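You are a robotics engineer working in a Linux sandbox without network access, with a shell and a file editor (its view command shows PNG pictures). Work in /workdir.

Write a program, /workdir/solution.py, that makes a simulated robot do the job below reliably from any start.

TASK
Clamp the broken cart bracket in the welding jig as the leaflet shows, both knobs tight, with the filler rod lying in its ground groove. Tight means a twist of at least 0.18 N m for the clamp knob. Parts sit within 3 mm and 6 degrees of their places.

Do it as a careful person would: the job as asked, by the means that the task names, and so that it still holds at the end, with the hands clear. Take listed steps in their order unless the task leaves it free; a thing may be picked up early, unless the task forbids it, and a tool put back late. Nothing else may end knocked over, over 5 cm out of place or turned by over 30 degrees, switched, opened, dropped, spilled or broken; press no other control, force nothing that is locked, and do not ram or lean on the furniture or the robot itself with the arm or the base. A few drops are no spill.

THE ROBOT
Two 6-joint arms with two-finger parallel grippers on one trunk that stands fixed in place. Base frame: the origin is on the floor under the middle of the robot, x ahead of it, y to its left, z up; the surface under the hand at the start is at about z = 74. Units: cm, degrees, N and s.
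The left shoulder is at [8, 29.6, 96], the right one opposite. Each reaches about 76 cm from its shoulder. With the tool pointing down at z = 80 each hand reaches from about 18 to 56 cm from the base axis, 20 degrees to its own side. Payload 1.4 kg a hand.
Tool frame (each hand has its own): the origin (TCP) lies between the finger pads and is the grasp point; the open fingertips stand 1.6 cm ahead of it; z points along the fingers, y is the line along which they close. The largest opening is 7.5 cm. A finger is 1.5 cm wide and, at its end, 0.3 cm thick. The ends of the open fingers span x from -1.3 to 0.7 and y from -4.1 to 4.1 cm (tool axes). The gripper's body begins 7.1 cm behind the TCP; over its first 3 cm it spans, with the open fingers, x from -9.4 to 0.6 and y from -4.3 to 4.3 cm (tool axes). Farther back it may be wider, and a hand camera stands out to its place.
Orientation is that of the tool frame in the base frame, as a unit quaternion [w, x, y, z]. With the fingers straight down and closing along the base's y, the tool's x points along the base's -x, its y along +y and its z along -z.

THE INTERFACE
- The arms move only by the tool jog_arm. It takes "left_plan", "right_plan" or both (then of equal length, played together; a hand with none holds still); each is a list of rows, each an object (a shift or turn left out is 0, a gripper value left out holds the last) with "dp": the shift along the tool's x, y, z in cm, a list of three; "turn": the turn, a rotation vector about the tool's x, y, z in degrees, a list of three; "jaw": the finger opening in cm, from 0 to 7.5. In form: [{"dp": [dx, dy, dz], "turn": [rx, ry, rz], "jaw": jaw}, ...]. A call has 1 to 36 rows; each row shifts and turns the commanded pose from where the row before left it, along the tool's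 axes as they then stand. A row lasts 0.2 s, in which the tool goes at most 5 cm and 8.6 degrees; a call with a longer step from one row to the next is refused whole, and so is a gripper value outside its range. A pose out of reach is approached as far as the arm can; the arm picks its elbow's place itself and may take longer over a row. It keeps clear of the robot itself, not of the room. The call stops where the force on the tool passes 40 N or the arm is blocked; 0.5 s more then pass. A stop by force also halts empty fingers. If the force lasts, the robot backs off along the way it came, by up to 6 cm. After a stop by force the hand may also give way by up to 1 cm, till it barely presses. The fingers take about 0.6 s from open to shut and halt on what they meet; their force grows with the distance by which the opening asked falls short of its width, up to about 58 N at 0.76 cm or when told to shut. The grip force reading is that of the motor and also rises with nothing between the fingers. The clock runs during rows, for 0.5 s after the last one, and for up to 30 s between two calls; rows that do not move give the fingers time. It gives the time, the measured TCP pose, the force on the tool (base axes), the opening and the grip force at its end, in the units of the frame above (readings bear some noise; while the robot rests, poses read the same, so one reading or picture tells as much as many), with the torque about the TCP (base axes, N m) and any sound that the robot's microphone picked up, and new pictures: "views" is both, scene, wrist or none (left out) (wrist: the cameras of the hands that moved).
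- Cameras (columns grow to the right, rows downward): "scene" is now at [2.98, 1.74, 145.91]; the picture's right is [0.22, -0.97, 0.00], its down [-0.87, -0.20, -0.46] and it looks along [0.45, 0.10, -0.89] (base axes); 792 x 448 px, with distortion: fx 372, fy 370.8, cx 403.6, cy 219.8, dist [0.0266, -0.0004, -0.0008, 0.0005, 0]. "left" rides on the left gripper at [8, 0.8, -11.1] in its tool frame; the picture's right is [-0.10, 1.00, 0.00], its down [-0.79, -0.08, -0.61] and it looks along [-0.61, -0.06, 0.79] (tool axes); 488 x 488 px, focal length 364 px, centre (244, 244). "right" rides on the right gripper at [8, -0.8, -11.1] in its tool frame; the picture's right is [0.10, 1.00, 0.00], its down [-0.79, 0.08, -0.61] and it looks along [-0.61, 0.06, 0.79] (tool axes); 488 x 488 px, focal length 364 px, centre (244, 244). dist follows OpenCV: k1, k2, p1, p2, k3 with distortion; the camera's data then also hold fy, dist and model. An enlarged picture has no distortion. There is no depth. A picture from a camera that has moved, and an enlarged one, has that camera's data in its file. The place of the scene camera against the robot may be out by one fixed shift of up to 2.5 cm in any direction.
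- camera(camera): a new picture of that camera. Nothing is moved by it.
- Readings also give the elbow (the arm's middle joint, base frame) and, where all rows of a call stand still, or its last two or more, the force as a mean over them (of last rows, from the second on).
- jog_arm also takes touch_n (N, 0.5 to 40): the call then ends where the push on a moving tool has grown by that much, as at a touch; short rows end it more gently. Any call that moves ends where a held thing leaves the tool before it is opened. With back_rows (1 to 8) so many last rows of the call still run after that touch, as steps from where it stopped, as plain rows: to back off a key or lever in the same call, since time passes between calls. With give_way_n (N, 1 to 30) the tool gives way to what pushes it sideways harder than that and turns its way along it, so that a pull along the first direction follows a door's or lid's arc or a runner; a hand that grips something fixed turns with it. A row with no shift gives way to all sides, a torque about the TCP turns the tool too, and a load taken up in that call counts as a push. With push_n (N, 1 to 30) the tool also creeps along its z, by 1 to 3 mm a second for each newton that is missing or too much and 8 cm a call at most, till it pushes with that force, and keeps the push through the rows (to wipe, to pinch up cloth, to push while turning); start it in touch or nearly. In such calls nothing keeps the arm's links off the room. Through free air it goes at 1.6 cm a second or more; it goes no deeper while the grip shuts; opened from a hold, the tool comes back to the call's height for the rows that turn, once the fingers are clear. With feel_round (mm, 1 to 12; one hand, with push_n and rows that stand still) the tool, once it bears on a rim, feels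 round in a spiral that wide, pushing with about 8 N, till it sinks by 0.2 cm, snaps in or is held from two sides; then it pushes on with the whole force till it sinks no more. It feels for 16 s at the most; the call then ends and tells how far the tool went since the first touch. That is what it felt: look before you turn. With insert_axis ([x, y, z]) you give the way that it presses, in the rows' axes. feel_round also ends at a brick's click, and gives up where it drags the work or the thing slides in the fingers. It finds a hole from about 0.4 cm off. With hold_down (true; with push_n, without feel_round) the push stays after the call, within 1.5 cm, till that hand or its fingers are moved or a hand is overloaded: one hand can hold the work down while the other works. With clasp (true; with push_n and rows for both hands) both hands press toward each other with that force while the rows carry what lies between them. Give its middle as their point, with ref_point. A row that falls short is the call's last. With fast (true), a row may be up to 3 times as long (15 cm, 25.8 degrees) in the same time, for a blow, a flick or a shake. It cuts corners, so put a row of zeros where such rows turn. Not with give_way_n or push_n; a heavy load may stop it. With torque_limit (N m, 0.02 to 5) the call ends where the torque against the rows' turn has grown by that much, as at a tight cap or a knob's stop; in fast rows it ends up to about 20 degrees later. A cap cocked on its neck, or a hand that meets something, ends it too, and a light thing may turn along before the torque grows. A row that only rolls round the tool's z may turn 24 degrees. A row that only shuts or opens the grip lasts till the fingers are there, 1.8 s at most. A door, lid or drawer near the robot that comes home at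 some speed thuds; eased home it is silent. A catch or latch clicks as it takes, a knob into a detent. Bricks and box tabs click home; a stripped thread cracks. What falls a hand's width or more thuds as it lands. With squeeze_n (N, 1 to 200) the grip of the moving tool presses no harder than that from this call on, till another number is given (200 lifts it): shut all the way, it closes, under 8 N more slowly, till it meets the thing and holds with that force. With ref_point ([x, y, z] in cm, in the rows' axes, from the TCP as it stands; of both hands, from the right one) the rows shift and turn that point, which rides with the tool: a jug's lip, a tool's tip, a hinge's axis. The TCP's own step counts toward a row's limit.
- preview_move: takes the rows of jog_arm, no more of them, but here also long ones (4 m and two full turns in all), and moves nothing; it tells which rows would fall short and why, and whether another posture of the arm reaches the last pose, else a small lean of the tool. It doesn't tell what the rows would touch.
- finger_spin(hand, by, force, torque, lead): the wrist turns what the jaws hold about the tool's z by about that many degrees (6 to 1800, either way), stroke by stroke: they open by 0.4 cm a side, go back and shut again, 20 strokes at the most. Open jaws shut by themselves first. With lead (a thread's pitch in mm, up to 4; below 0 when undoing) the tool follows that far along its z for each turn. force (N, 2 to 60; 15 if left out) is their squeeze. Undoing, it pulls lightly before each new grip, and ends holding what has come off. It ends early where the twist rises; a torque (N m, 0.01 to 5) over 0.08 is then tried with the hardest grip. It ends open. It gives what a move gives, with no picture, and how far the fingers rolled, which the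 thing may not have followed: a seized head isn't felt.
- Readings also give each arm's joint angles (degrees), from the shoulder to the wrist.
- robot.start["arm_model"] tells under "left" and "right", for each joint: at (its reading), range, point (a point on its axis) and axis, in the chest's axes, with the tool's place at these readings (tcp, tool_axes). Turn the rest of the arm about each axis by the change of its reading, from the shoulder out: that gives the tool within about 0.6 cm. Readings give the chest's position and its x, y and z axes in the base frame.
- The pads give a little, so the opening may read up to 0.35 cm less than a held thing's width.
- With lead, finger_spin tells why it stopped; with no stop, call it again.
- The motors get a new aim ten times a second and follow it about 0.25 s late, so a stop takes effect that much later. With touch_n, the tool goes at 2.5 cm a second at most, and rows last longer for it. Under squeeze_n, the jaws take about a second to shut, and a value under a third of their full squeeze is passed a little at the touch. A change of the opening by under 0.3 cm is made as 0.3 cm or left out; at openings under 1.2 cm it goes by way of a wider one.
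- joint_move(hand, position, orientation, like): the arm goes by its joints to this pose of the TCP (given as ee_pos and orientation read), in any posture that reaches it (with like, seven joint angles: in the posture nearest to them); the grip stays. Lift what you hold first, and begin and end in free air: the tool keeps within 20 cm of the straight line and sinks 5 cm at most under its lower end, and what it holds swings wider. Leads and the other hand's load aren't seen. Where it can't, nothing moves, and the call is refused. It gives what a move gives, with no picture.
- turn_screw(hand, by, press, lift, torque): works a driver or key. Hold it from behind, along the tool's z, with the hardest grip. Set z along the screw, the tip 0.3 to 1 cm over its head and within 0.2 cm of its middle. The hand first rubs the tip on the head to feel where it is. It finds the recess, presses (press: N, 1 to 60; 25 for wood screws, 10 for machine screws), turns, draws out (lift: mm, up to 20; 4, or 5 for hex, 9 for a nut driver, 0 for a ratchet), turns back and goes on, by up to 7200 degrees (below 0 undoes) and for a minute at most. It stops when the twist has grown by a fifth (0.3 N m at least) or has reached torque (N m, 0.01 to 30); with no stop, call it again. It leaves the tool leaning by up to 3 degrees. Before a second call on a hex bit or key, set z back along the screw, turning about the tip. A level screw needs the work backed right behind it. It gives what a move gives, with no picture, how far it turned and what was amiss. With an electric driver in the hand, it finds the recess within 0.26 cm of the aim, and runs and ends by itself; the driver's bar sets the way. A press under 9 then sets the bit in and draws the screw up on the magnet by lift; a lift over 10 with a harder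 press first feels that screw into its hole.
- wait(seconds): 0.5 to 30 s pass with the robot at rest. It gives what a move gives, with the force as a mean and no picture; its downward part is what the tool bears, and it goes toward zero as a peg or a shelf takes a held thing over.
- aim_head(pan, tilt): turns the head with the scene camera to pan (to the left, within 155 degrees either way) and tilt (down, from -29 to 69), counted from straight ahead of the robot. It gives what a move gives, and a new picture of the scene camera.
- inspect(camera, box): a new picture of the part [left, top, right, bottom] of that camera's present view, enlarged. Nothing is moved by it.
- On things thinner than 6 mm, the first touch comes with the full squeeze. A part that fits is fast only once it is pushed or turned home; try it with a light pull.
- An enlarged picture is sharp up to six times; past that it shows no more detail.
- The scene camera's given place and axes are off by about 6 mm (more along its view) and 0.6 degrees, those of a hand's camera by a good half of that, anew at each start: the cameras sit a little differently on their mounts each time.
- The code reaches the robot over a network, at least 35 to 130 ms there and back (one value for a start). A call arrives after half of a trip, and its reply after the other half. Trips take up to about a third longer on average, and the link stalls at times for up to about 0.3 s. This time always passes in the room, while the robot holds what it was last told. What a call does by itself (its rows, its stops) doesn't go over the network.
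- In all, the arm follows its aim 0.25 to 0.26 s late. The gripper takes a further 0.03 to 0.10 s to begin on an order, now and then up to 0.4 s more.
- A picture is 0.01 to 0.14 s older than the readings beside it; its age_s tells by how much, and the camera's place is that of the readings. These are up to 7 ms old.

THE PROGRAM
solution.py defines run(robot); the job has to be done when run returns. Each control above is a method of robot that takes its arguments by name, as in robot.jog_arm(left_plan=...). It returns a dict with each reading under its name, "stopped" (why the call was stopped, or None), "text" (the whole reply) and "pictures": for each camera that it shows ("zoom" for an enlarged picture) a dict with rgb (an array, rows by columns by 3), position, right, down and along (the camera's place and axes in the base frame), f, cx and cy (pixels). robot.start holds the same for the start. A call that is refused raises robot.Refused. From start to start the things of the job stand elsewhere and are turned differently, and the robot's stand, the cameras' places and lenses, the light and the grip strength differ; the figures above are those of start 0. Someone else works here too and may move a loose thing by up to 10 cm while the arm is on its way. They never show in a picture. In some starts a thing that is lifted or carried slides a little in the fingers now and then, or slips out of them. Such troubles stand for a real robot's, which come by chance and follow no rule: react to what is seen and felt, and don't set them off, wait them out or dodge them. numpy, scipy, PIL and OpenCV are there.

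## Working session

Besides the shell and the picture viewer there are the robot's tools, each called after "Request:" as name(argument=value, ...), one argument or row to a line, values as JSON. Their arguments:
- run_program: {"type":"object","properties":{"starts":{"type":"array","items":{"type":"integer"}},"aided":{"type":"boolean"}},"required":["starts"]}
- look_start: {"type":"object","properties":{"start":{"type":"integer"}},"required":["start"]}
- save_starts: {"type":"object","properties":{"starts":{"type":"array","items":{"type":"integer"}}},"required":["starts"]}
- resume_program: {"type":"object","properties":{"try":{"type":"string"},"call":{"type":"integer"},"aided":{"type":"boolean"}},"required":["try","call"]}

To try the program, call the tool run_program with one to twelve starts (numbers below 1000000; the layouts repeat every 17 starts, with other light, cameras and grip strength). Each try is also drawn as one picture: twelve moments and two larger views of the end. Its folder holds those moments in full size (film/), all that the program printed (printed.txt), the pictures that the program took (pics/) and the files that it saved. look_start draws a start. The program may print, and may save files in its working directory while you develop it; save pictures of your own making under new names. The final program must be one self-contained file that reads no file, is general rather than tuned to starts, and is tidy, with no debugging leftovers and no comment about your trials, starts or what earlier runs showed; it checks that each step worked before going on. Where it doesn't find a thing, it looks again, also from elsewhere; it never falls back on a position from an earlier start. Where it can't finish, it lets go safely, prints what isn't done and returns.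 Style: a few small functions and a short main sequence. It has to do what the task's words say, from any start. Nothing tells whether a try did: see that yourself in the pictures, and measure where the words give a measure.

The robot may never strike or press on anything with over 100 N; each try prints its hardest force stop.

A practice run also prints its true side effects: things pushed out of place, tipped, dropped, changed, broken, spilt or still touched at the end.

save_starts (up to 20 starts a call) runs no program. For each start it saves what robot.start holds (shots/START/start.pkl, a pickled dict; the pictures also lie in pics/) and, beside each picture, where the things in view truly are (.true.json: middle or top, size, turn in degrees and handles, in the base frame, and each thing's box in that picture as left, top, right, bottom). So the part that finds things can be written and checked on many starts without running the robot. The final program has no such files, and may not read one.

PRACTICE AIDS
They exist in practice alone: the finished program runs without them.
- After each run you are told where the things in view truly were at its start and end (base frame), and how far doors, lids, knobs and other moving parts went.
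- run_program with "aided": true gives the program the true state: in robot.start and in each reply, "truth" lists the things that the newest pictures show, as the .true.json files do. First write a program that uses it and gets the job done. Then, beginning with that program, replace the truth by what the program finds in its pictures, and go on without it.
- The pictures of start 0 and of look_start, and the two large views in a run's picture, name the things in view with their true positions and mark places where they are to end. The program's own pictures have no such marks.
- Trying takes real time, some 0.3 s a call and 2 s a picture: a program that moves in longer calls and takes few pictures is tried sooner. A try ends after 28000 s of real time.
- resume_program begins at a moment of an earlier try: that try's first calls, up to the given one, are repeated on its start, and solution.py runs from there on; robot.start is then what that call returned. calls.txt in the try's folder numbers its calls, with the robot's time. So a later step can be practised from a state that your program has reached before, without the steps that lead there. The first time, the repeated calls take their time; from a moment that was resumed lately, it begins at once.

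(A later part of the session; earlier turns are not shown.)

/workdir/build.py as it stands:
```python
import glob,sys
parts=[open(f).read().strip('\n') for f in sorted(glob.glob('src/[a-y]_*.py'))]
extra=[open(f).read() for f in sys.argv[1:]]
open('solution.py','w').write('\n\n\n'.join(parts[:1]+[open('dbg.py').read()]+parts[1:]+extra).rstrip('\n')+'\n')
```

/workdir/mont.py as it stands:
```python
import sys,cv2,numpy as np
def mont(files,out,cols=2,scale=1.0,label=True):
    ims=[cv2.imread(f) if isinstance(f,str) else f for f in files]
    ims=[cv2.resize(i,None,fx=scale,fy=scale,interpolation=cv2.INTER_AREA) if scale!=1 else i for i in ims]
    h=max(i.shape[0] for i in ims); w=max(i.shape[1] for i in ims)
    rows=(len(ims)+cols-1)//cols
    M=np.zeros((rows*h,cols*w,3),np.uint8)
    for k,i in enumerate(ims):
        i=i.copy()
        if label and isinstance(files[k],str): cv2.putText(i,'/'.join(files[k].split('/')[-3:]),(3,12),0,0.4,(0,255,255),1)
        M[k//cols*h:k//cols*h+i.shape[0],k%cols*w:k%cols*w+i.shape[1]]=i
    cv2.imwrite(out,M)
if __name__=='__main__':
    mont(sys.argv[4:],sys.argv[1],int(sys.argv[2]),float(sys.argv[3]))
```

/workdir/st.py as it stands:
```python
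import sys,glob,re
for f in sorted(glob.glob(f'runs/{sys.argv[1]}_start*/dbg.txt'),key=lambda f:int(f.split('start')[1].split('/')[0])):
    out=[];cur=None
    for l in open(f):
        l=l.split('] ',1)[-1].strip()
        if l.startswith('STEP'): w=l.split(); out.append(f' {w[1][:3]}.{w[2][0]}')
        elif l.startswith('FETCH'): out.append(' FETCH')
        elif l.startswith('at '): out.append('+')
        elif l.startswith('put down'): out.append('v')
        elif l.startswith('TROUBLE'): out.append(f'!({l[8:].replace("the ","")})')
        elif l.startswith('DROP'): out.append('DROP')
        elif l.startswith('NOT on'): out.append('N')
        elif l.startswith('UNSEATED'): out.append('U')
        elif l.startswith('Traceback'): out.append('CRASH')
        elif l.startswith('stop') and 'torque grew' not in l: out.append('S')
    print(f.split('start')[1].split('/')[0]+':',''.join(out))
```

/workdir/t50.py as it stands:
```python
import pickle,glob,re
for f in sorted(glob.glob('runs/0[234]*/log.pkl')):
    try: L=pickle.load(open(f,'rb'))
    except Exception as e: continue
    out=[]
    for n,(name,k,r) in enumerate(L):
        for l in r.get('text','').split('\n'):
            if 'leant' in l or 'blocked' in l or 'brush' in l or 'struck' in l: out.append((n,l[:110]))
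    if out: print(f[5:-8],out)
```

```bash
cd /workdir && for s in 282 112 281 263 262; do echo == $s; grep -v "found\|jig \|mount\|miss\|sink\|travel" runs/044_start$s/dbg.txt | cut -c1-200 | head -32; done
```

```text
== 282
[52 94s] POSE [ 68.82 -36.54  74.  ] 170.73
[70 113s]    examined heel [ 70.5 -33.5  75. ] 0.85 [ 67.95 -37.57  73.69] [ 0.03 -0.01  1.  ] -0.37 15 d017 d018 d019
[74 117s] STEP push right 10.88 [ 67.64 -30.17  75.92  -9.29  40.    -0.  ] [-0.36 -2.91  0.  ]
[74 117s] PUSHING to [ 67.54 -40.46  74.  ] -2.88
[77 122s]    locate heel 0.92 [-0.92 -1.29 -0.31  0.03  0.06 -0.25] d020
[79 123s]    locate heel 0.93 [-0.1  -0.47  0.02  0.07  0.04  0.03] d021
[82 126s] PUSHED [ 66.46 -33.38  75.47  -9.26  42.13  -0.21] [ 2.4  0.6 -0.6] d022
[90 136s] POSE [ 68.38 -39.    74.  ] -4.54
[108 159s]    examined heel [ 69.75 -35.75  75.  ] 0.83 [ 67.5  -40.07  73.73] [ 0.02 -0.01  1.  ] -0.34 14 d023 d024 d025
[110 163s] STEP heel right 9.58 [ 67.38 -38.97  76.75 -49.81  45.     0.  ] [35.56 -0.77 76.75 60.   45.    0.  ] twist 45.00 [-0.    0.88  2.75] 6.39
[113 169s]    locate heel 0.85 [-1.15 -0.76 -0.75 -0.3  -0.17 -0.24] d026
[115 171s]    locate heel 0.78 [ 0.06  0.43 -0.04  0.09  0.33  0.12] d027
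[118 174s]    gripped 1.53 1.58 4.59 [-0.15  0.45 -0.22  0.03 -0.17  0.  ] [-2.  -0.6  0.8]
[122 185s]    put down 0.69 [ 0.41  1.2  -1.34 -0.08  0.    0.31] d028
[131 198s] spent {'camera': (26, 18), 'jog_arm': (51, 89), 'aim_head': (1, 2), 'inspect': (21, 23), 'preview_move': (32, 12)}
== 112
[52 94s] POSE [ 68.24 -36.24  74.  ] 170.51
[71 116s]    examined heel [ 70. -33.  75.] 1.10 [ 67.7  -36.78  74.22] [-0.03  0.01  1.  ] 0.17 14 d017 d018 d019
[76 121s] STEP push right 10.76 [ 67.44 -29.38  75.92  -9.58  40.     0.  ] [-0.38 -2.9   0.  ]
[76 121s] PUSHING to [ 67.29 -39.67  74.  ] 176.83
[79 125s]    locate heel 0.40 [ 0.64 -0.15 -1.97  1.03  1.13  1.52] d020
[81 126s]    locate heel 0.68 [ 0.04  2.43 -1.28  0.52  0.3   0.24] d021
[84 131s] PUSHED [ 67.84 -31.41  77.38 -13.39  37.07  -0.11] [ 2.2 -0.6 -0.5] d022
[92 141s] POSE [ 74.66 -35.81  74.  ] 165.83
[106 161s]    examined heel [ 76.5 -32.5  75. ] 1.12 [ 74.07 -36.45  74.19] [-0.04  0.    1.  ] 0.16 13 d023 d024 d025
[106 163s] TROUBLE the heel is out of reach
[110 170s] POSE [ 74.48 -36.5   74.  ] 165.82
[124 192s]    examined heel [ 76.5  -32.75  75.  ] 1.12 [ 74.06 -36.36  74.21] [-0.04  0.    1.  ] 0.18 13 d026 d027 d028
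[124 193s] TROUBLE the heel is out of reach
[128 199s] POSE [ 74.48 -36.5   74.  ] 165.80
[142 221s]    examined heel [ 76.5  -32.75  75.  ] 1.11 [ 74.06 -36.49  74.22] [ 0.04 -0.    1.  ] 0.18 13 d029 d030 d031
[142 223s] TROUBLE the heel is out of reach
[142 223s] spent {'camera': (27, 18), 'jog_arm': (43, 79), 'aim_head': (1, 2), 'inspect': (31, 40), 'preview_move': (40, 10)}
== 281
[52 94s] POSE [67.05 17.1  74.  ] 76.97
[60 104s] STEP push left 5.78 [ 67.54  13.43  75.85 -13.03  45.    -0.  ] [-0.91  0.38  0.  ]
[60 104s] PUSHING to [66.14 17.49 74.  ] 43.86
[63 108s]    locate strap 0.56 [ 0.37 -0.57  0.43 -0.57  0.31 -0.28] d017
[65 110s]    locate strap 0.56 [ 0.12 -0.5   0.86  0.04 -0.09  0.09] d018
[69 113s] PUSHED [ 63.88  14.35  75.83 -12.46  47.12   0.95] [ 2.  -0.9  0.8] d019
[77 122s] POSE [65.87 17.55 74.  ] 50.76
[79 123s] STEP strap left 2.33 [65.31 16.87 75.75 50.76 45.   -0.  ] [47.47 -4.62 80.17  0.56 45.    0.  ] twist 0.00 [-0.88  0.    1.75] 3.96
[82 127s]    locate strap 0.71 [-0.23  0.92  0.25 -0.96  0.2  -0.06] d020
[84 129s]    locate strap 0.61 [ 0.39  0.05  0.18 -0.01  0.11 -0.05] d021
[86 130s]    gripped 2.08 2.16 2.16 [ 0.08  0.05 -0.11 -0.06 -0.09  0.09] [0.1 1.  0.1]
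[91 139s]    measure 0.77 slid [ 0.28  0.02 -0.14 -0.01 -0.02  0.1 ] hand [-0.64 -0.08 -0.46  0.01 -0.26 -0.09] d022 d023
[103 151s]       at [-0.13 -0.13  0.04 -0.06 -0.01 -0.36]
[107 155s]       down [-0.12 -0.23  0.03 -0.05 -0.01 -0.16]
[115 165s] SEATED strap 0.32 [-2.9   2.71 -1.14 -0.23  0.14  0.07] d024 d025 d026
[115 165s] spent {'camera': (29, 20), 'jog_arm': (47, 69), 'aim_head': (1, 2), 'inspect': (23, 22), 'preview_move': (15, 5)}
== 263
[52 84s] POSE [64.22 -4.71 73.99] -152.18
[57 88s] STEP push right 6.18 [60.85 -7.99 75.92 27.82 40.    0.  ] [1.91 1.49 0.  ]
[57 88s] PUSHING to [66.13 -3.22 73.99] -128.12
[60 92s]    locate square 0.68 [ 1.08  0.24  2.19  0.02  0.2  -0.12] d017
[62 94s]    locate square 0.65 [-0.51  0.2  -0.15  0.05 -0.23  0.09] d018
[66 98s] PUSHED [64.16 -7.74 75.75 28.65 36.96  3.04] [-10.6  -4.3  11.1] d019
[74 108s] POSE [66.41 -3.13 74.  ] -133.01
[76 110s] STEP square left 2.53 [ 60.4    2.48  76.01 -43.01  40.     0.  ] [ 48.36   2.44  78.36 -89.72  40.    -0.  ] twist 0.00 [-0.   -8.22  2.02] 4.74
[79 114s]    locate square 0.52 [ 0.19  0.04  0.49 -0.11 -0.13 -0.02] d020
[81 116s]    locate square 0.56 [-0.05  0.1  -0.18 -0.08  0.01  0.09] d021
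[83 118s]    gripped 2.94 2.94 2.94 [-0.13 -0.04 -0.1   0.03  0.03 -0.04] [-1.1  1.4  1.8]
[88 129s]    measure 0.54 slid [-0.56  0.22 -0.3   0.11  0.11 -0.28] hand [ 0.44 -0.09  0.15  0.12  0.14 -0.12] d022 d023
[102 143s]       at [-0.13  0.05  0.01  0.05  0.03 -0.47]
[109 154s]       down [-0.85 -0.11 -0.03  0.26 -0.1   0.23]
[117 163s] SEATED square 0.22 [-0.06 -1.35  1.18 -0.08  0.02 -0.  ] d024 d025 d026
[117 163s] spent {'camera': (30, 22), 'jog_arm': (51, 76), 'aim_head': (1, 2), 'inspect': (23, 19), 'preview_move': (12, 5)}
== 262
[52 94s] POSE [ 61.76 -32.81  73.99] 175.13
[59 100s] STEP push right 6.15 [ 57.98 -25.    76.    -4.87  30.     0.  ] [-0.1   0.11  0.  ]
[59 100s] PUSHING to [ 61.66 -32.69  73.99] 151.07
[62 104s]    locate square 0.72 [ 0.24 -0.61  0.22 -0.18  0.03  0.14] d017
[64 105s]    locate square 0.75 [-0.23 -0.28 -0.25  0.01  0.01  0.05] d018
[67 108s] PUSHED [ 58.34 -24.72  75.84  -3.14  22.64  -3.88] [-12.9  -1.9  19.5] d019
[75 115s] POSE [ 61.99 -32.59  73.99] 162.52
[77 116s] STEP square right 6.18 [ 60.97 -33.76  76.09  42.52  30.    -0.  ] [ 35.89 -33.38  76.1  -30.    30.     0.  ] twist 30.00 [-0.    1.68  2.1 ] 7.71
[80 121s]    locate square 0.66 [ 0.62 -1.28  0.74 -0.12  0.46  0.12] d020
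[82 122s]    locate square 0.60 [-0.12 -0.16  0.18  0.02 -0.02  0.02] d021
[84 125s]    gripped 4.79 4.82 5.91 [ 0.16  0.   -0.13 -0.05 -0.02 -0.01] [-0.7 -0.9  2.7]
[88 132s]    put down 0.65 [-2.59  1.39 -4.14 -0.72  0.18  0.19] d022
[97 142s] spent {'camera': (22, 14), 'jog_arm': (41, 60), 'aim_head': (1, 2), 'inspect': (19, 20), 'preview_move': (14, 4)}
```

```bash
cd /workdir && python3 mont.py v/a.png 4 0.6 runs/044_start112/d01[789].jpg runs/044_start112/d02[01235].jpg; grep -v "found\|jig \|mount\|miss\|sink" runs/044_start112/dbg.txt | cut -c1-200 | head -24; grep -h "locate heel" runs/0{32,41}_start112/dbg.txt; grep -h "not where" runs/0{32,41}_start112/dbg.txt
```

```text
[52 94s] POSE [ 68.24 -36.24  74.  ] 170.51
[59 100s]    travel right [ 62.43 -38.55  85.64  32.32  30.    -0.  ] risk 0.00 3 cruise 85.86
[60 101s]    travel right [ 62.43 -38.55  85.64  32.32  30.    -0.  ] risk 0.00 3 cruise 85.86
[64 105s]    travel right [ 62.19 -27.79  85.64 -37.68  30.     0.  ] risk 0.00 3 cruise 85.64
[65 106s]    travel right [ 62.19 -27.79  85.64 -37.68  30.     0.  ] risk 0.00 3 cruise 85.64
[68 109s]    travel right [ 22. -32. 107.  25.  36.  -0.] risk 0.00 3 cruise 107.00
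[71 116s]    examined heel [ 70. -33.  75.] 1.10 [ 67.7  -36.78  74.22] [-0.03  0.01  1.  ] 0.17 14 d017 d018 d019
[76 121s] STEP push right 10.76 [ 67.44 -29.38  75.92  -9.58  40.     0.  ] [-0.38 -2.9   0.  ]
[76 121s] PUSHING to [ 67.29 -39.67  74.  ] 176.83
[76 121s]    travel right [ 67.44 -29.38  81.42  -9.58  40.     0.  ] risk 0.00 3 cruise 85.84
[79 125s]    locate heel 0.40 [ 0.64 -0.15 -1.97  1.03  1.13  1.52] d020
[81 126s]    locate heel 0.68 [ 0.04  2.43 -1.28  0.52  0.3   0.24] d021
[84 131s] PUSHED [ 67.84 -31.41  77.38 -13.39  37.07  -0.11] [ 2.2 -0.6 -0.5] d022
[85 132s]    travel right [ 22. -32. 107.  25.  36.  -0.] risk 0.00 3 cruise 107.00
[92 141s] POSE [ 74.66 -35.81  74.  ] 165.83
[94 145s]    travel right [ 66.95 -39.47  82.86  32.97  45.    -0.  ] risk 0.00 3 cruise 85.91
[95 145s]    travel right [ 66.95 -39.47  82.86  32.97  45.    -0.  ] risk 0.00 3 cruise 85.91
[99 150s]    travel right [ 65.03 -29.66  82.86 -17.03  45.    -0.  ] risk 0.00 3 cruise 82.86
[100 150s]    travel right [ 65.03 -29.66  82.86 -17.03  45.    -0.  ] risk 0.00 3 cruise 82.86
[103 153s]    travel right [ 22. -32. 107.  25.  36.  -0.] risk 0.00 3 cruise 107.00
[106 161s]    examined heel [ 76.5 -32.5  75. ] 1.12 [ 74.07 -36.45  74.19] [-0.04  0.    1.  ] 0.16 13 d023 d024 d025
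[106 163s] TROUBLE the heel is out of reach
[110 170s] POSE [ 74.48 -36.5   74.  ] 165.82
[112 173s]    travel right [ 66.93 -39.68  82.86  32.77  45.     0.  ] risk 0.00 3 cruise 85.85
[225 372s]    locate heel 0.77 [-0.89 -0.47 -0.83  0.01 -0.27  0.23] d047
[227 373s]    locate heel 0.78 [ 0.42  0.38  0.01 -0.11 -0.14  0.01] d048
[250 403s]    locate heel 0.70 [ 0.77 -0.47  0.04  0.19  0.19  0.33] d050
[252 404s]    locate heel 0.74 [ 0.21  0.08 -0.05  0.46  0.33 -0.  ] d051
[231 397s]    locate heel 0.79 [-0.88 -0.59 -0.71  0.   -0.2   0.23] d047
[233 399s]    locate heel 0.76 [ 0.35  0.43  0.18 -0.07  0.07  0.08] d048
[259 437s]    locate heel 0.66 [ 1.45  0.    0.21 -0.01  0.47  0.29] d050
[261 439s]    locate heel 0.75 [-0.29  0.27 -0.31  0.2   0.24  0.09] d051
```

View /workdir/v/a.png

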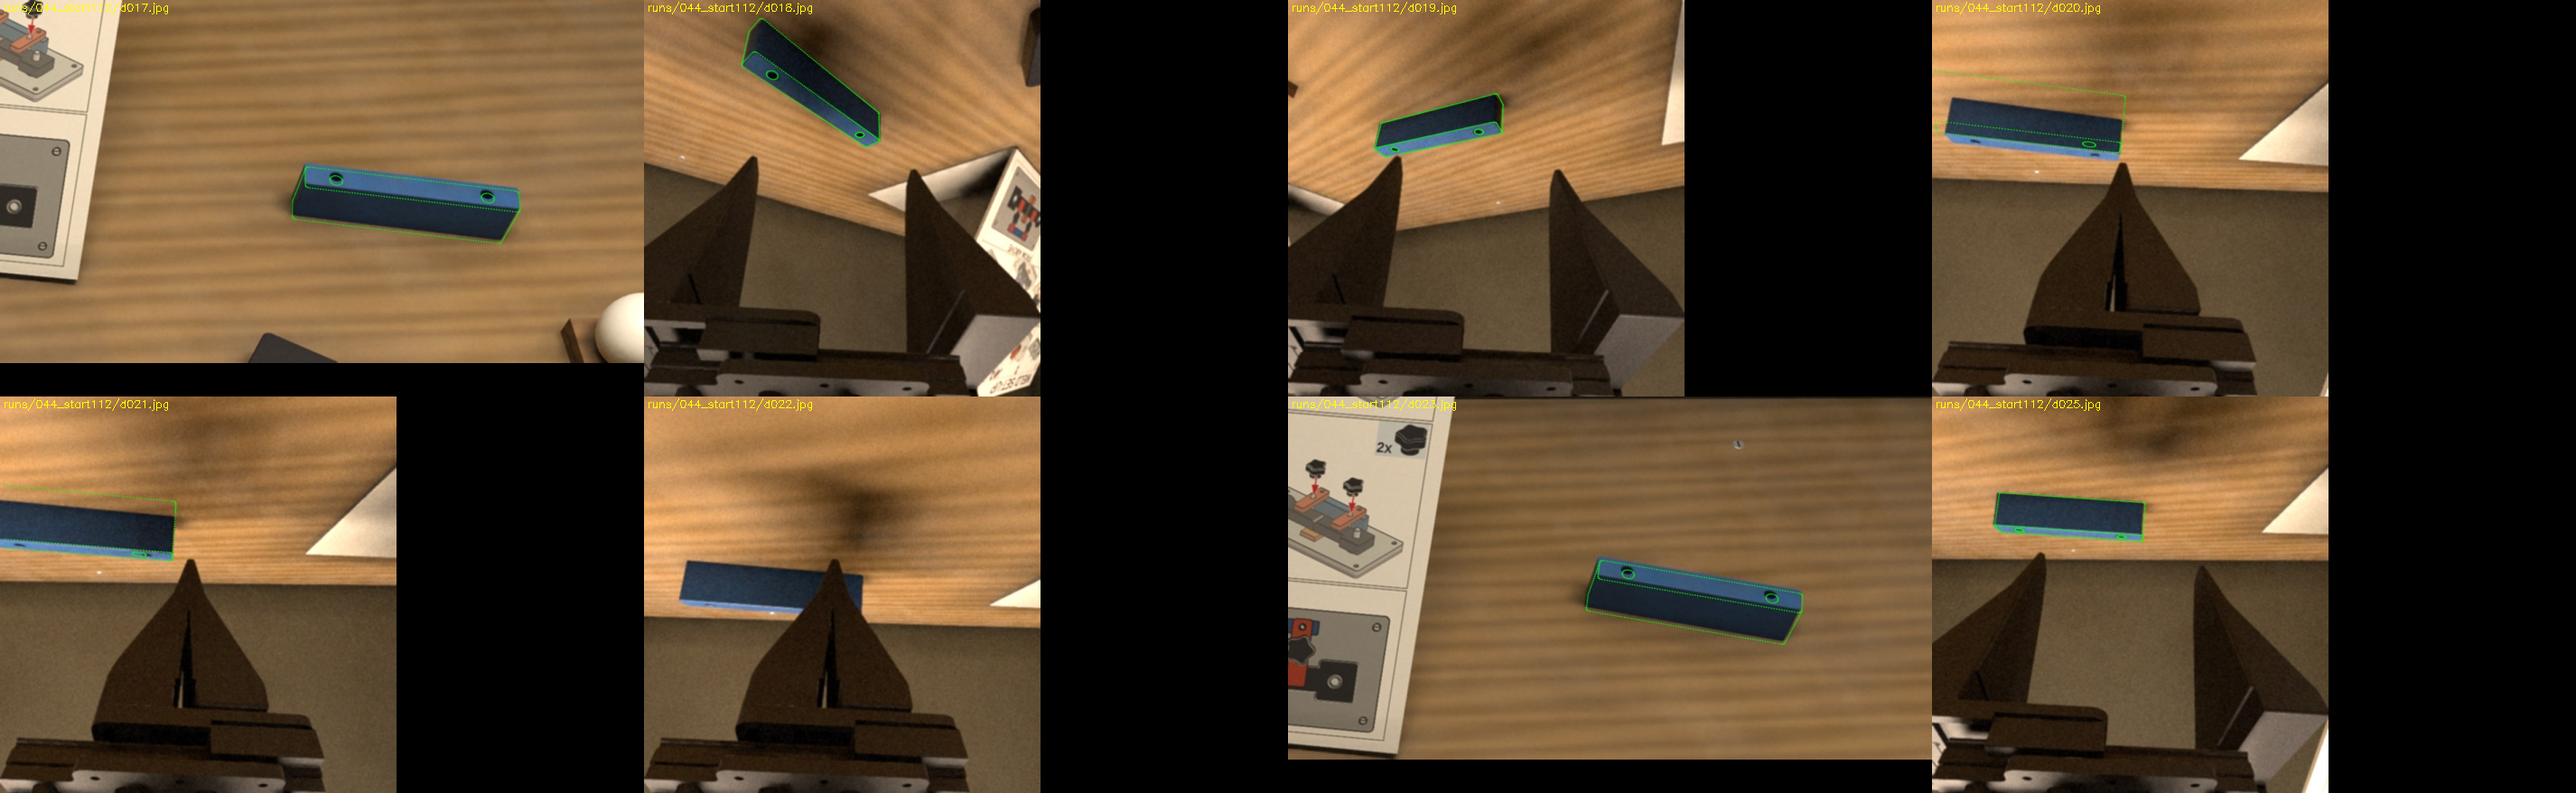

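```bash
cd /workdir && python3 build.py
```

```text
(no output)
```

Request:
run_program(
  starts=[292,293,294,296,297,298,299,300,301,302,303,309],
)

```text
start 292: the program ran to its end; ended at 1067 s after 709 calls; force stops 0; side effects: none; picture: runs/045_start292/film.png
truly, at the start (base frame, cm): backing block middle [28.0, 4.4, 75.0], turned -136.0 degrees; heel bar middle [56.5, -40.3, 75.4], turned 148.0 degrees; locating pin middle [52.2, 13.6, 77.2], turned -98.0 degrees; locating pin middle [51.6, 9.2, 77.2], turned -98.0 degrees; round bracket half middle [43.4, 25.3, 75.0], turned 110.0 degrees; square bracket half middle [41.1, -31.0, 75.0], turned -55.0 degrees; clamp strap middle [31.8, 26.7, 74.5], turned -150.0 degrees; clamp strap middle [35.5, 2.0, 74.5], turned -175.0 degrees; filler rod middle [30.4, -16.0, 75.6], turned -84.0 degrees; clamp knob middle [53.7, -4.7, 75.1], turned 156.0 degrees; clamp knob middle [21.1, -21.0, 75.1], turned 58.0 degrees; rod rest middle [30.4, -16.0, 74.8], turned -84.0 degrees; pin block middle [51.9, 11.4, 75.1], turned -98.0 degrees
truly, at the end (base frame, cm): backing block middle [42.5, -8.0, 75.4], turned 90.0 degrees; heel bar middle [48.3, -8.0, 77.0], turned -90.0 degrees; locating pin middle [42.5, -16.5, 77.1], turned 127.0 degrees; locating pin middle [42.5, 0.5, 77.1], turned 90.0 degrees; round bracket half middle [42.5, -2.6, 77.4], turned -90.0 degrees; square bracket half middle [42.5, -13.4, 77.4], turned -90.0 degrees; clamp strap middle [45.3, -3.8, 78.9], turned -90.0 degrees; clamp strap middle [45.4, -12.2, 78.9], turned -91.0 degrees; filler rod middle [42.5, -8.0, 78.3], turned -90.0 degrees; clamp knob middle [45.7, -3.7, 80.5], turned 67.0 degrees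; clamp knob middle [45.7, -12.3, 80.5], turned -87.0 degrees; rod rest middle [30.4, -16.0, 74.8], turned -84.0 degrees; drink holder middle [27.5, -58.8, 76.8], turned -90.0 degrees; console lid middle [36.5, -54.5, 75.2], turned -90.0 degrees; ball cup middle [44.5, -50.5, 75.1], turned -90.0 degrees
Done.

start 293: the program ran to its end; ended at 986 s after 657 calls; force stops 0; side effects: none; picture: runs/045_start293/film.png
truly, at the start (base frame, cm): backing block middle [55.0, 4.5, 75.0], turned 25.0 degrees; heel bar middle [54.0, -21.5, 75.4], turned -29.0 degrees; locating pin middle [44.4, 18.7, 77.2], turned -71.0 degrees; locating pin middle [45.9, 14.6, 77.2], turned -71.0 degrees; round bracket half middle [30.9, 22.4, 75.0], turned -78.0 degrees; square bracket half middle [37.2, -33.4, 75.0], turned -15.0 degrees; clamp strap middle [28.7, 35.7, 74.5], turned 123.0 degrees; clamp strap middle [33.3, -1.0, 74.5], turned 19.0 degrees; filler rod middle [34.0, -21.1, 75.6], turned -65.0 degrees; clamp knob middle [43.0, -24.3, 75.1], turned -128.0 degrees; clamp knob middle [31.1, -9.6, 75.1], turned -7.0 degrees; drink holder middle [27.5, -53.8, 76.8], turned -90.0 degrees; console lid middle [36.5, -49.5, 75.2], turned -90.0 degrees; ball cup middle [44.5, -45.5, 75.1], turned -90.0 degrees; ball cup middle [44.5, -52.1, 75.1], turned -90.0 degrees; rod rest middle [34.0, -21.1, 74.8], turned -65.0 degrees
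truly, at the end (base frame, cm): backing block middle [42.5, -3.1, 75.4], turned 90.0 degrees; heel bar middle [48.3, -3.0, 77.0], turned 90.0 degrees; locating pin middle [42.5, -11.4, 77.1], turned -90.0 degrees; locating pin middle [42.5, 5.5, 77.1], turned -90.0 degrees; round bracket half middle [42.5, 2.5, 77.4], turned -90.0 degrees; square bracket half middle [42.4, -8.4, 77.4], turned -90.0 degrees; clamp strap middle [45.4, -7.2, 78.9], turned -91.0 degrees; clamp strap middle [45.4, 1.2, 78.9], turned -90.0 degrees; filler rod middle [42.5, -2.9, 78.3], turned -90.0 degrees; clamp knob middle [45.6, 1.2, 80.5], turned 160.0 degrees; clamp knob middle [45.6, -7.3, 80.5], turned -140.0 degrees; rod rest middle [34.0, -21.1, 74.8], turned -64.0 degrees; drink holder middle [27.5, -53.8, 76.8], turned -90.0 degrees; console lid middle [36.5, -49.5, 75.2], turned -90.0 degrees; ball cup middle [44.5, -45.5, 75.1], turned -90.0 degrees; pin block middle [45.1, 16.7, 75.1], turned -71.0 degrees
Done.

start 294: the program ran to its end; ended at 1039 s after 670 calls; force stops 0; side effects: none; picture: runs/045_start294/film.png
truly, at the start (base frame, cm): backing block middle [25.7, 26.8, 75.0], turned -3.0 degrees; heel bar middle [57.4, -0.5, 75.4], turned 73.0 degrees; locating pin middle [59.5, 37.1, 77.2], turned -77.0 degrees; locating pin middle [60.5, 32.8, 77.2], turned -77.0 degrees; round bracket half middle [55.4, 19.0, 75.0], turned -78.0 degrees; square bracket half middle [38.3, -21.2, 75.0], turned 45.0 degrees; clamp strap middle [38.1, 44.5, 74.5], turned -131.0 degrees; clamp strap middle [27.1, 37.2, 74.5], turned 117.0 degrees; filler rod middle [26.2, -12.9, 75.6], turned -122.0 degrees; clamp knob middle [48.3, -22.2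, 75.1], turned 141.0 degrees; clamp knob middle [29.5, 6.1, 75.1], turned -144.0 degrees; drink holder middle [27.5, -43.8, 76.8], turned -90.0 degrees; console lid middle [36.5, -39.5, 75.2], turned -90.0 degrees; ball cup middle [44.5, -35.5, 75.1], turned -90.0 degrees; ball cup middle [44.5, -42.1, 75.1], turned -90.0 degrees; ball cup middle [44.5, -48.7, 75.1], turned -90.0 degrees
truly, at the end (base frame, cm): backing block middle [42.6, 7.0, 75.4], turned 90.0 degrees; heel bar middle [48.3, 7.0, 77.0], turned 90.0 degrees; locating pin middle [42.5, -1.5, 77.1], turned -91.0 degrees; locating pin middle [42.5, 15.5, 77.1], turned -90.0 degrees; round bracket half middle [42.6, 12.4, 77.4], turned -90.0 degrees; square bracket half middle [42.5, 1.5, 77.4], turned -90.0 degrees; clamp strap middle [45.4, 11.2, 78.9], turned -90.0 degrees; clamp strap middle [45.3, 2.8, 78.9], turned -90.0 degrees; filler rod middle [42.5, 7.0, 78.3], turned -90.0 degrees; clamp knob middle [45.7, 2.9, 80.5], turned 76.0 degrees; clamp knob middle [45.6, 11.2, 80.5], turned 159.0 degrees; drink holder middle [27.5, -43.8, 76.8], turned -90.0 degrees; console lid middle [36.5, -39.5, 75.2], turned -90.0 degrees; rod rest middle [26.1, -13.0, 74.8], turned -122.0 degrees; ball cup middle [44.5, -35.5, 75.1], turned -90.0 degrees; stem cap middle [26.5, -55.5, 74.7], turned -90.0 degrees
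Done.

start 296: the program ran to its end; ended at 978 s after 659 calls; force stops 0; side effects: none; picture: runs/045_start296/film.png
truly, at the start (base frame, cm): backing block middle [39.3, 11.4, 75.0], turned 173.0 degrees; heel bar middle [50.5, -29.6, 75.4], turned 6.0 degrees; locating pin middle [56.2, 33.6, 77.2], turned -91.0 degrees; locating pin middle [56.1, 29.2, 77.2], turned -91.0 degrees; round bracket half middle [45.9, 24.3, 75.0], turned -77.0 degrees; square bracket half middle [62.0, -28.1, 75.0], turned -95.0 degrees; clamp strap middle [34.4, 21.3, 74.5], turned -85.0 degrees; clamp strap middle [36.0, -6.4, 74.5], turned 53.0 degrees; filler rod middle [38.3, -15.8, 75.6], turned -113.0 degrees; clamp knob middle [32.0, 7.0, 75.1], turned -83.0 degrees; clamp knob middle [30.0, -13.5, 75.1], turned -164.0 degrees; rod rest middle [38.3, -15.8, 74.8], turned -113.0 degrees; pin block middle [56.1, 31.4, 75.1], turned -91.0 degrees
truly, at the end (base frame, cm): backing block middle [47.5, -3.0, 75.4], turned -90.0 degrees; heel bar middle [53.3, -3.0, 77.0], turned 90.0 degrees; locating pin middle [47.5, 5.4, 77.1], turned -90.0 degrees; locating pin middle [47.5, -11.5, 77.1], turned -90.0 degrees; round bracket half middle [47.5, 2.3, 77.4], turned -90.0 degrees; square bracket half middle [47.6, -8.5, 77.4], turned -90.0 degrees; clamp strap middle [50.4, 1.2, 78.9], turned -90.0 degrees; clamp strap middle [50.4, -7.2, 78.9], turned -90.0 degrees; filler rod middle [47.4, -3.0, 78.3], turned -90.0 degrees; clamp knob middle [50.6, 1.2, 80.5], turned 151.0 degrees; clamp knob middle [50.7, -7.1, 80.5], turned 67.0 degrees; drink holder middle [32.5, -53.8, 76.8], turned -90.0 degrees; rod rest middle [38.3, -15.8, 74.8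], turned -113.0 degrees; console lid middle [41.5, -49.5, 75.2], turned -90.0 degrees; ball cup middle [49.5, -45.5, 75.1], turned -90.0 degrees
Done.

start 297: the program ran to its end; ended at 1117 s after 739 calls; force stops 0; side effects: none; picture: runs/045_start297/film.png
truly, at the start (base frame, cm): backing block middle [60.4, 22.3, 75.0], turned 121.0 degrees; heel bar middle [63.8, -17.6, 75.4], turned -94.0 degrees; locating pin middle [53.4, 31.5, 77.2], turned -90.0 degrees; round bracket half middle [40.8, 30.0, 75.0], turned 165.0 degrees; square bracket half middle [61.7, -2.9, 75.0], turned -62.0 degrees; clamp strap middle [31.6, 44.6, 74.5], turned 85.0 degrees; clamp strap middle [51.6, 47.0, 74.5], turned 111.0 degrees; filler rod middle [37.1, -18.0, 75.6], turned -52.0 degrees; clamp knob middle [62.9, -33.2, 75.1], turned -101.0 degrees; clamp knob middle [47.6, -19.6, 75.1], turned -123.0 degrees; drink holder middle [32.5, -48.8, 76.8], turned -90.0 degrees; console lid middle [41.5, -44.5, 75.2], turned -90.0 degrees; ball cup middle [49.5, -40.5, 75.1], turned -90.0 degrees; ball cup middle [49.5, -47.1, 75.1], turned -90.0 degrees; stem cap middle [31.5, -60.5, 74.7], turned -90.0 degrees; rod rest middle [37.1, -18.0, 74.8], turned -52.0 degrees
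truly, at the end (base frame, cm): backing block middle [47.5, 2.0, 75.4], turned 90.0 degrees; heel bar middle [53.3, 2.0, 77.0], turned 90.0 degrees; locating pin middle [47.5, 10.4, 77.1], turned -90.0 degrees; locating pin middle [47.5, -6.5, 77.1], turned -90.0 degrees; round bracket half middle [47.6, 7.3, 77.4], turned -90.0 degrees; square bracket half middle [47.6, -3.6, 77.4], turned -90.0 degrees; clamp strap middle [50.4, -2.3, 78.9], turned -90.0 degrees; clamp strap middle [50.4, 6.1, 78.9], turned -90.0 degrees; filler rod middle [47.7, 1.9, 78.3], turned -90.0 degrees; clamp knob middle [50.6, -2.1, 80.5], turned 137.0 degrees; clamp knob middle [50.6, 6.2, 80.5], turned 146.0 degrees; drink holder middle [32.5, -48.8, 76.8], turned -90.0 degrees; rod rest middle [37.1, -18.0, 74.8], turned -52.0 degrees; console lid middle [41.5, -44.5, 75.2], turned -90.0 degrees; ball cup middle [49.5, -40.5, 75.1], turned -90.0 degrees; stem cap middle [31.5, -60.5, 74.7], turned -90.0 degrees
Done.

start 298: the program ran to its end; ended at 929 s after 641 calls; force stops 0; side effects: none; picture: runs/045_start298/film.png
truly, at the start (base frame, cm): backing block middle [54.7, -2.6, 75.0], turned 31.0 degrees; heel bar middle [52.5, -41.4, 75.4], turned -21.0 degrees; locating pin middle [42.8, 17.4, 77.2], turned -66.0 degrees; locating pin middle [44.6, 13.4, 77.2], turned -66.0 degrees; round bracket half middle [33.6, 24.2, 75.0], turned -3.0 degrees; square bracket half middle [28.9, -36.1, 75.0], turned 160.0 degrees; clamp strap middle [64.3, 17.1, 74.5], turned -14.0 degrees; clamp strap middle [28.9, 13.4, 74.5], turned -153.0 degrees; filler rod middle [40.3, -32.9, 75.6], turned -59.0 degrees; clamp knob middle [26.2, -15.9, 75.1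], turned 27.0 degrees; clamp knob middle [45.4, -26.2, 75.1], turned -98.0 degrees; pin block middle [43.7, 15.4, 75.1], turned -66.0 degrees; rod rest middle [40.3, -32.9, 74.8], turned -59.0 degrees
truly, at the end (base frame, cm): backing block middle [42.5, -8.0, 75.4], turned 91.0 degrees; heel bar middle [48.3, -8.0, 77.0], turned 91.0 degrees; locating pin middle [42.5, 0.5, 77.1], turned -90.0 degrees; locating pin middle [42.5, -16.5, 77.1], turned -90.0 degrees; round bracket half middle [42.4, -2.7, 77.4], turned -90.0 degrees; square bracket half middle [42.6, -13.5, 77.4], turned -90.0 degrees; clamp strap middle [45.4, -12.3, 78.9], turned -90.0 degrees; clamp strap middle [45.4, -3.9, 78.9], turned -90.0 degrees; filler rod middle [42.4, -8.1, 78.3], turned -90.0 degrees; clamp knob middle [45.7, -12.3, 80.5], turned -74.0 degrees; clamp knob middle [45.6, -3.8, 80.5], turned 153.0 degrees; rod rest middle [40.3, -32.9, 74.8], turned -59.0 degrees; drink holder middle [27.5, -58.8, 76.8], turned -90.0 degrees; pin block middle [43.6, 15.4, 75.1], turned -66.0 degrees; console lid middle [36.5, -54.5, 75.2], turned -90.0 degrees; ball cup middle [44.5, -50.5, 75.1], turned -90.0 degrees
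Done.

start 299: the program ran to its end; ended at 1039 s after 731 calls; force stops 0; side effects: none; picture: runs/045_start299/film.png
truly, at the start (base frame, cm): backing block middle [31.6, 8.5, 75.0], turned 62.0 degrees; locating pin middle [55.8, 24.7, 77.2], turned -103.0 degrees; locating pin middle [54.8, 20.5, 77.2], turned -103.0 degrees; round bracket half middle [32.9, 24.5, 75.0], turned 105.0 degrees; square bracket half middle [53.7, -29.7, 75.0], turned 59.0 degrees; clamp strap middle [44.8, 41.3, 74.5], turned -96.0 degrees; clamp strap middle [53.7, 14.6, 74.5], turned -84.0 degrees; filler rod middle [35.3, -15.5, 75.6], turned -68.0 degrees; clamp knob middle [35.8, -7.6, 75.1], turned 141.0 degrees; clamp knob middle [42.8, -33.2, 75.1], turned -99.0 degrees; rod rest middle [35.3, -15.5, 74.8], turned -68.0 degrees; pin block middle [55.3, 22.6, 75.1], turned -103.0 degrees
truly, at the end (base frame, cm): backing block middle [47.5, -3.1, 75.4], turned -90.0 degrees; heel bar middle [53.3, -3.0, 77.0], turned -90.0 degrees; locating pin middle [47.5, -11.5, 77.1], turned 90.0 degrees; locating pin middle [47.5, 5.5, 77.1], turned 90.0 degrees; round bracket half middle [47.5, 2.4, 77.4], turned -90.0 degrees; square bracket half middle [47.6, -8.5, 77.4], turned -90.0 degrees; clamp strap middle [50.4, 1.2, 78.9], turned -90.0 degrees; clamp strap middle [50.4, -7.2, 78.9], turned -91.0 degrees; filler rod middle [47.5, -3.0, 78.3], turned -90.0 degrees; clamp knob middle [50.7, 1.3, 80.5], turned 83.0 degrees; clamp knob middle [50.6, -7.2, 80.5], turned 151.0 degrees; rod rest middle [35.3, -15.5, 74.8], turned -68.0 degrees; drink holder middle [32.5, -53.8, 76.8], turned -90.0 degrees; console lid middle [41.5, -49.5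, 75.2], turned -90.0 degrees; ball cup middle [49.5, -45.5, 75.1], turned -90.0 degrees
Done.

start 300: the program ran to its end; ended at 965 s after 644 calls; force stops 0; side effects: none; picture: runs/045_start300/film.png
truly, at the start (base frame, cm): backing block middle [56.1, 3.5, 75.0], turned 56.0 degrees; heel bar middle [27.4, 9.0, 75.4], turned 59.0 degrees; round bracket half middle [31.6, 32.8, 75.0], turned -129.0 degrees; square bracket half middle [30.0, -25.2, 75.0], turned -112.0 degrees; clamp strap middle [35.0, 12.7, 74.5], turned 9.0 degrees; clamp strap middle [47.0, 25.8, 74.5], turned -53.0 degrees; filler rod middle [34.7, -9.5, 75.6], turned -64.0 degrees; clamp knob middle [24.8, -15.5, 75.1], turned -101.0 degrees; clamp knob middle [53.0, -19.9, 75.1], turned -7.0 degrees; rod rest middle [34.7, -9.5, 74.8], turned -64.0 degrees; ball cup middle [44.5, -35.5, 75.1], turned -90.0 degrees; console lid middle [36.5, -39.5, 75.2], turned -90.0 degrees; drink holder middle [27.5, -43.8, 76.8], turned -90.0 degrees
truly, at the end (base frame, cm): backing block middle [42.5, 7.0, 75.4], turned 90.0 degrees; heel bar middle [48.3, 7.0, 77.0], turned -90.0 degrees; locating pin middle [42.5, 15.5, 77.1], turned 90.0 degrees; locating pin middle [42.5, -1.5, 77.1], turned 90.0 degrees; round bracket half middle [42.5, 12.4, 77.4], turned -90.0 degrees; square bracket half middle [42.6, 1.5, 77.4], turned -90.0 degrees; clamp strap middle [45.4, 2.8, 78.9], turned -91.0 degrees; clamp strap middle [45.4, 11.2, 78.9], turned -90.0 degrees; filler rod middle [42.5, 7.0, 78.3], turned -90.0 degrees; clamp knob middle [45.6, 11.2, 80.5], turned 145.0 degrees; clamp knob middle [45.8, 2.7, 80.5], turned -63.0 degrees; drink holder middle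 [27.5, -43.8, 76.8], turned -90.0 degrees; console lid middle [36.5, -39.5, 75.2], turned -90.0 degrees; ball cup middle [44.5, -35.5, 75.1], turned -90.0 degrees; stem cap middle [26.5, -55.5, 74.7], turned -90.0 degrees; ball cup middle [44.5, -42.1, 75.1], turned -90.0 degrees
Done.

start 301: the program ran to its end; ended at 1079 s after 726 calls; force stops 0; side effects: none; picture: runs/045_start301/film.png
truly, at the start (base frame, cm): backing block middle [31.4, 4.4, 75.0], turned -83.0 degrees; heel bar middle [33.9, -30.8, 75.4], turned 146.0 degrees; locating pin middle [36.9, 30.2, 77.2], turned -82.0 degrees; locating pin middle [37.5, 25.9, 77.2], turned -82.0 degrees; round bracket half middle [21.2, 13.3, 75.0], turned 68.0 degrees; square bracket half middle [49.5, -31.4, 75.0], turned 130.0 degrees; clamp strap middle [33.6, 15.9, 74.5], turned 57.0 degrees; clamp strap middle [53.2, 18.7, 74.5], turned 14.0 degrees; filler rod middle [28.2, -22.3, 75.6], turned -61.0 degrees; clamp knob middle [31.6, -4.3, 75.1], turned -63.0 degrees; clamp knob middle [29.1, -13.6, 75.1], turned 159.0 degrees; pin block middle [37.2, 28.0, 75.1], turned -82.0 degrees; rod rest middle [28.2, -22.3, 74.8], turned -61.0 degrees
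truly, at the end (base frame, cm): backing block middle [42.5, -3.0, 75.4], turned -90.0 degrees; heel bar middle [48.3, -3.0, 77.0], turned -90.0 degrees; locating pin middle [42.5, 5.4, 77.1], turned -90.0 degrees; locating pin middle [42.5, -11.5, 77.1], turned -90.0 degrees; round bracket half middle [42.5, 2.3, 77.4], turned -90.0 degrees; square bracket half middle [42.6, -8.6, 77.4], turned -90.0 degrees; clamp strap middle [45.4, 1.1, 78.9], turned -90.0 degrees; clamp strap middle [45.4, -7.2, 78.9], turned -90.0 degrees; filler rod middle [42.6, -3.1, 78.3], turned -90.0 degrees; clamp knob middle [45.6, 1.1, 80.5], turned -135.0 degrees; clamp knob middle [45.7, -7.1, 80.5], turned 68.0 degrees; rod rest middle [28.2, -22.2, 74.8], turned -60.0 degrees; pin block middle [37.2, 28.0, 75.1], turned -82.0 degrees; drink holder middle [27.5, -53.8, 76.8], turned -90.0 degrees; console lid middle [36.5, -49.5, 75.2], turned -90.0 degrees; ball cup middle [44.5, -45.5, 75.1], turned -90.0 degrees
Done.

start 302: the program ran to its end; ended at 1278 s after 859 calls; force stops 0; side effects: none; picture: runs/045_start302/film.png
truly, at the start (base frame, cm): backing block middle [36.0, 11.5, 75.0], turned -6.0 degrees; heel bar middle [55.7, -26.8, 75.4], turned 36.0 degrees; locating pin middle [64.2, 24.6, 77.2], turned -91.0 degrees; locating pin middle [64.1, 20.2, 77.2], turned -91.0 degrees; round bracket half middle [52.8, 35.6, 75.0], turned 85.0 degrees; square bracket half middle [41.9, -22.7, 75.0], turned 15.0 degrees; clamp strap middle [46.4, 23.4, 74.5], turned 26.0 degrees; clamp strap middle [37.3, 21.3, 74.5], turned -59.0 degrees; filler rod middle [42.3, -12.5, 75.6], turned -54.0 degrees; clamp knob middle [75.7, -21.7, 75.1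], turned 129.0 degrees; clamp knob middle [39.7, 2.4, 75.1], turned -84.0 degrees; drink holder middle [37.5, -48.8, 76.8], turned -90.0 degrees; console lid middle [46.5, -44.5, 75.2], turned -90.0 degrees; stem cap middle [36.5, -60.5, 74.7], turned -90.0 degrees; ball cup middle [54.5, -40.5, 75.1], turned -90.0 degrees; ball cup middle [54.5, -47.1, 75.1], turned -90.0 degrees
truly, at the end (base frame, cm): backing block middle [52.4, 1.9, 75.4], turned 90.0 degrees; heel bar middle [58.3, 1.9, 77.0], turned -90.0 degrees; locating pin middle [52.5, -6.5, 77.1], turned -180.0 degrees; locating pin middle [52.5, 10.5, 77.1], turned 18.0 degrees; round bracket half middle [52.5, 7.5, 77.4], turned -90.0 degrees; square bracket half middle [52.5, -3.4, 77.4], turned -91.0 degrees; clamp strap middle [55.4, -2.2, 78.9], turned -91.0 degrees; clamp strap middle [55.4, 6.2, 78.9], turned -91.0 degrees; filler rod middle [52.5, 2.1, 78.3], turned -91.0 degrees; clamp knob middle [55.8, -2.2, 80.5], turned -8.0 degrees; clamp knob middle [55.6, 6.2, 80.5], turned 155.0 degrees; drink holder middle [37.5, -48.8, 76.8], turned -90.0 degrees; console lid middle [46.5, -44.5, 75.2], turned -90.0 degrees; rod rest middle [42.3, -12.5, 74.8], turned -54.0 degrees
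Done.

start 303: the program ran to its end; ended at 1048 s after 723 calls; force stops 0; side effects: none; picture: runs/045_start303/film.png
truly, at the start (base frame, cm): backing block middle [58.1, 13.4, 75.0], turned -37.0 degrees; heel bar middle [57.2, -38.7, 75.4], turned 91.0 degrees; locating pin middle [54.4, 22.3, 77.2], turned -101.0 degrees; round bracket half middle [39.9, 11.9, 75.0], turned 130.0 degrees; square bracket half middle [50.8, -28.1, 75.0], turned -105.0 degrees; clamp strap middle [44.5, 23.2, 74.5], turned -145.0 degrees; clamp strap middle [32.9, 25.4, 74.5], turned -29.0 degrees; filler rod middle [35.8, -12.9, 75.6], turned -59.0 degrees; clamp knob middle [46.6, -42.8, 75.1], turned 67.0 degrees; clamp knob middle [31.2, -35.7, 75.1], turned 71.0 degrees; rod rest middle [35.8, -12.9, 74.8], turned -59.0 degrees; pin block middle [54.8, 24.4, 75.1], turned -101.0 degrees
truly, at the end (base frame, cm): backing block middle [47.5, -8.1, 75.4], turned -90.0 degrees; heel bar middle [53.3, -8.0, 77.0], turned -90.0 degrees; locating pin middle [47.5, -16.6, 77.1], turned 180.0 degrees; locating pin middle [47.5, 0.4, 77.1], turned 89.0 degrees; round bracket half middle [47.5, -2.7, 77.4], turned -90.0 degrees; square bracket half middle [47.5, -13.6, 77.4], turned -89.0 degrees; clamp strap middle [50.3, -3.9, 78.9], turned -90.0 degrees; clamp strap middle [50.4, -12.3, 78.9], turned -90.0 degrees; filler rod middle [47.4, -8.1, 78.3], turned -90.0 degrees; clamp knob middle [50.8, -3.8, 80.5], turned 14.0 degrees; clamp knob middle [50.7, -12.3, 80.5], turned -66.0 degrees; rod rest middle [35.8, -12.9, 74.8], turned -59.0 degrees; drink holder middle [32.5, -58.8, 76.8], turned -90.0 degrees; console lid middle [41.5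, -54.5, 75.2], turned -90.0 degrees
Done.

start 309: the program ran to its end; ended at 1087 s after 763 calls; force stops 0; side effects: none; picture: runs/045_start309/film.png
truly, at the start (base frame, cm): backing block middle [28.0, 4.4, 75.0], turned -136.0 degrees; heel bar middle [56.5, -40.3, 75.4], turned 148.0 degrees; locating pin middle [52.2, 13.6, 77.2], turned -98.0 degrees; locating pin middle [51.6, 9.2, 77.2], turned -98.0 degrees; round bracket half middle [43.4, 25.3, 75.0], turned 110.0 degrees; square bracket half middle [41.1, -31.0, 75.0], turned -55.0 degrees; clamp strap middle [31.8, 26.7, 74.5], turned -150.0 degrees; clamp strap middle [35.5, 2.0, 74.5], turned -175.0 degrees; filler rod middle [30.4, -16.0, 75.6], turned -84.0 degrees; clamp knob middle [53.7, -4.7, 75.1], turned 156.0 degrees; clamp knob middle [21.1, -21.0, 75.1], turned 58.0 degrees; rod rest middle [30.4, -16.0, 74.8], turned -84.0 degrees; pin block middle [51.9, 11.4, 75.1], turned -98.0 degrees
truly, at the end (base frame, cm): backing block middle [42.4, -8.0, 75.4], turned 90.0 degrees; heel bar middle [48.3, -8.0, 77.0], turned -90.0 degrees; locating pin middle [42.5, -16.5, 77.1], turned -70.0 degrees; locating pin middle [42.5, 0.5, 77.1], turned 90.0 degrees; round bracket half middle [42.6, -2.6, 77.4], turned -90.0 degrees; square bracket half middle [42.5, -13.4, 77.4], turned -91.0 degrees; clamp strap middle [45.4, -3.8, 78.9], turned -91.0 degrees; clamp strap middle [45.4, -12.2, 78.9], turned -91.0 degrees; filler rod middle [42.6, -8.0, 78.3], turned -90.0 degrees; clamp knob middle [45.8, -3.7, 80.5], turned 63.0 degrees; clamp knob middle [45.7, -12.3, 80.5], turned -65.0 degrees; rod rest middle [30.4, -16.0, 74.8], turned -84.0 degrees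; drink holder middle [27.5, -58.8, 76.8], turned -90.0 degrees; console lid middle [36.5, -54.5, 75.2], turned -90.0 degrees; ball cup middle [44.5, -50.5, 75.1], turned -90.0 degrees
Done.
```

```bash
cd /workdir; cp -r src old/src_run045; python3 st.py 045; sed -i "s#runs/0\[234\]\*#runs/04[3-9]*#" t50.py; python3 t50.py; grep -h "stop " runs/04[35]*/dbg.txt | grep -v "torque grew" | cut -c1-160; grep -c TROUBLE runs/045*/dbg.txt | tr '\n' ' '
```

```text
292:  blo.r+ pin.lv pin.r+ pin.l+ hee.r+ rou.l+ squ.r+ str.l+ pus.l str.l+ kno.r+ kno.rv kno.r+ rod.r+
293:  blo.l!(block is not where it was) blo.r+ pin.l+ pin.l+ hee.r+ rou.l+ squ.r+ str.r+ str.lv str.r+ kno.r+ kno.r+ rod.r+
294:  blo.l+ pin.l+ pin.l+ hee.r+ rou.l+ squ.rv squ.r+ str.l+ str.lv str.l+ kno.l+ kno.r+ rod.l+
296:  blo.l+ pin.l+ pin.l+ hee.r+ rou.l+ squ.rv squ.r+ str.l+ str.r+ kno.r+ kno.r+ rod.r+
297:  blo.l+ pin.l++ pin.l+ hee.rv hee.l+ rou.l+ squ.l+ str.lv str.l+ str.lv str.r+ kno.r+ kno.rv kno.r+ rod.r+
298:  blo.l+ pin.r+ pin.l+ hee.r+ rou.l+ squ.r+ str.l+ str.lv str.r+ kno.r+ kno.r+ rod.r+
299:  blo.r+ pin.l+++ pin.l+ hee.rv hee.r+ rou.l+ squ.r+ str.l+ str.l+++ kno.r!(knob is not where it was) kno.l+ kno.r+ rod.r+
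300:  blo.l+ pin.l+ pin.l+ hee.l!(heel is not where it was) hee.l+ rou.l+ squ.r+ str.l+ str.r+ kno.r+ kno.r+ rod.l+
301:  blo.r+ pin.l+ pin.l+ hee.r+ rou.lv rou.l+ squ.r!(square is not where it was) squ.r+ str.lv str.r+ str.lv str.r+ kno.r+ kno.r+ rod.r+
302:  blo.l+ pin.lv pin.r+ pin.lv pin.l+ hee.rv hee.l+ rou.l+ squ.r+ str.l+ str.lv str.r++ kno.l++ pus.r kno.rv kno.r+ rod.r+
303:  blo.l+ pin.l+++!(pin does not go in)v pin.r+ pin.l+ hee.r+ rou.l+ squ.r+ str.l+ str.r++ kno.r+ kno.r+ rod.r+
309:  blo.r+ pin.lv pin.r+ pin.l+ hee.r+ rou.l+ squ.r+ str.l+ pus.l str.l+++ kno.r+ kno.rv kno.r+ rod.r+
[298 481s]    stop jog_arm stopped in row 5 (right hand): the held thing left the tool; the commanded pose is now the measured one
[351 516s]    stop jog_arm stopped in row 12 (left hand): the held thing left the tool; the commanded pose is now the measured one
[64 167s]    stop jog_arm stopped in row 9 (left hand): the held thing left the tool; the commanded pose is now the measured one
runs/045_start292/dbg.txt:0 runs/045_start293/dbg.txt:1 runs/045_start294/dbg.txt:0 runs/045_start296/dbg.txt:0 runs/045_start297/dbg.txt:0 runs/045_start298/dbg.txt:0 runs/045_start299/dbg.txt:1 runs/045_start300/dbg.txt:1 runs/045_start301/dbg.txt:1 runs/045_start302/dbg.txt:0 runs/045_start303/dbg.txt:1 runs/045_start309/dbg.txt:0 
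```

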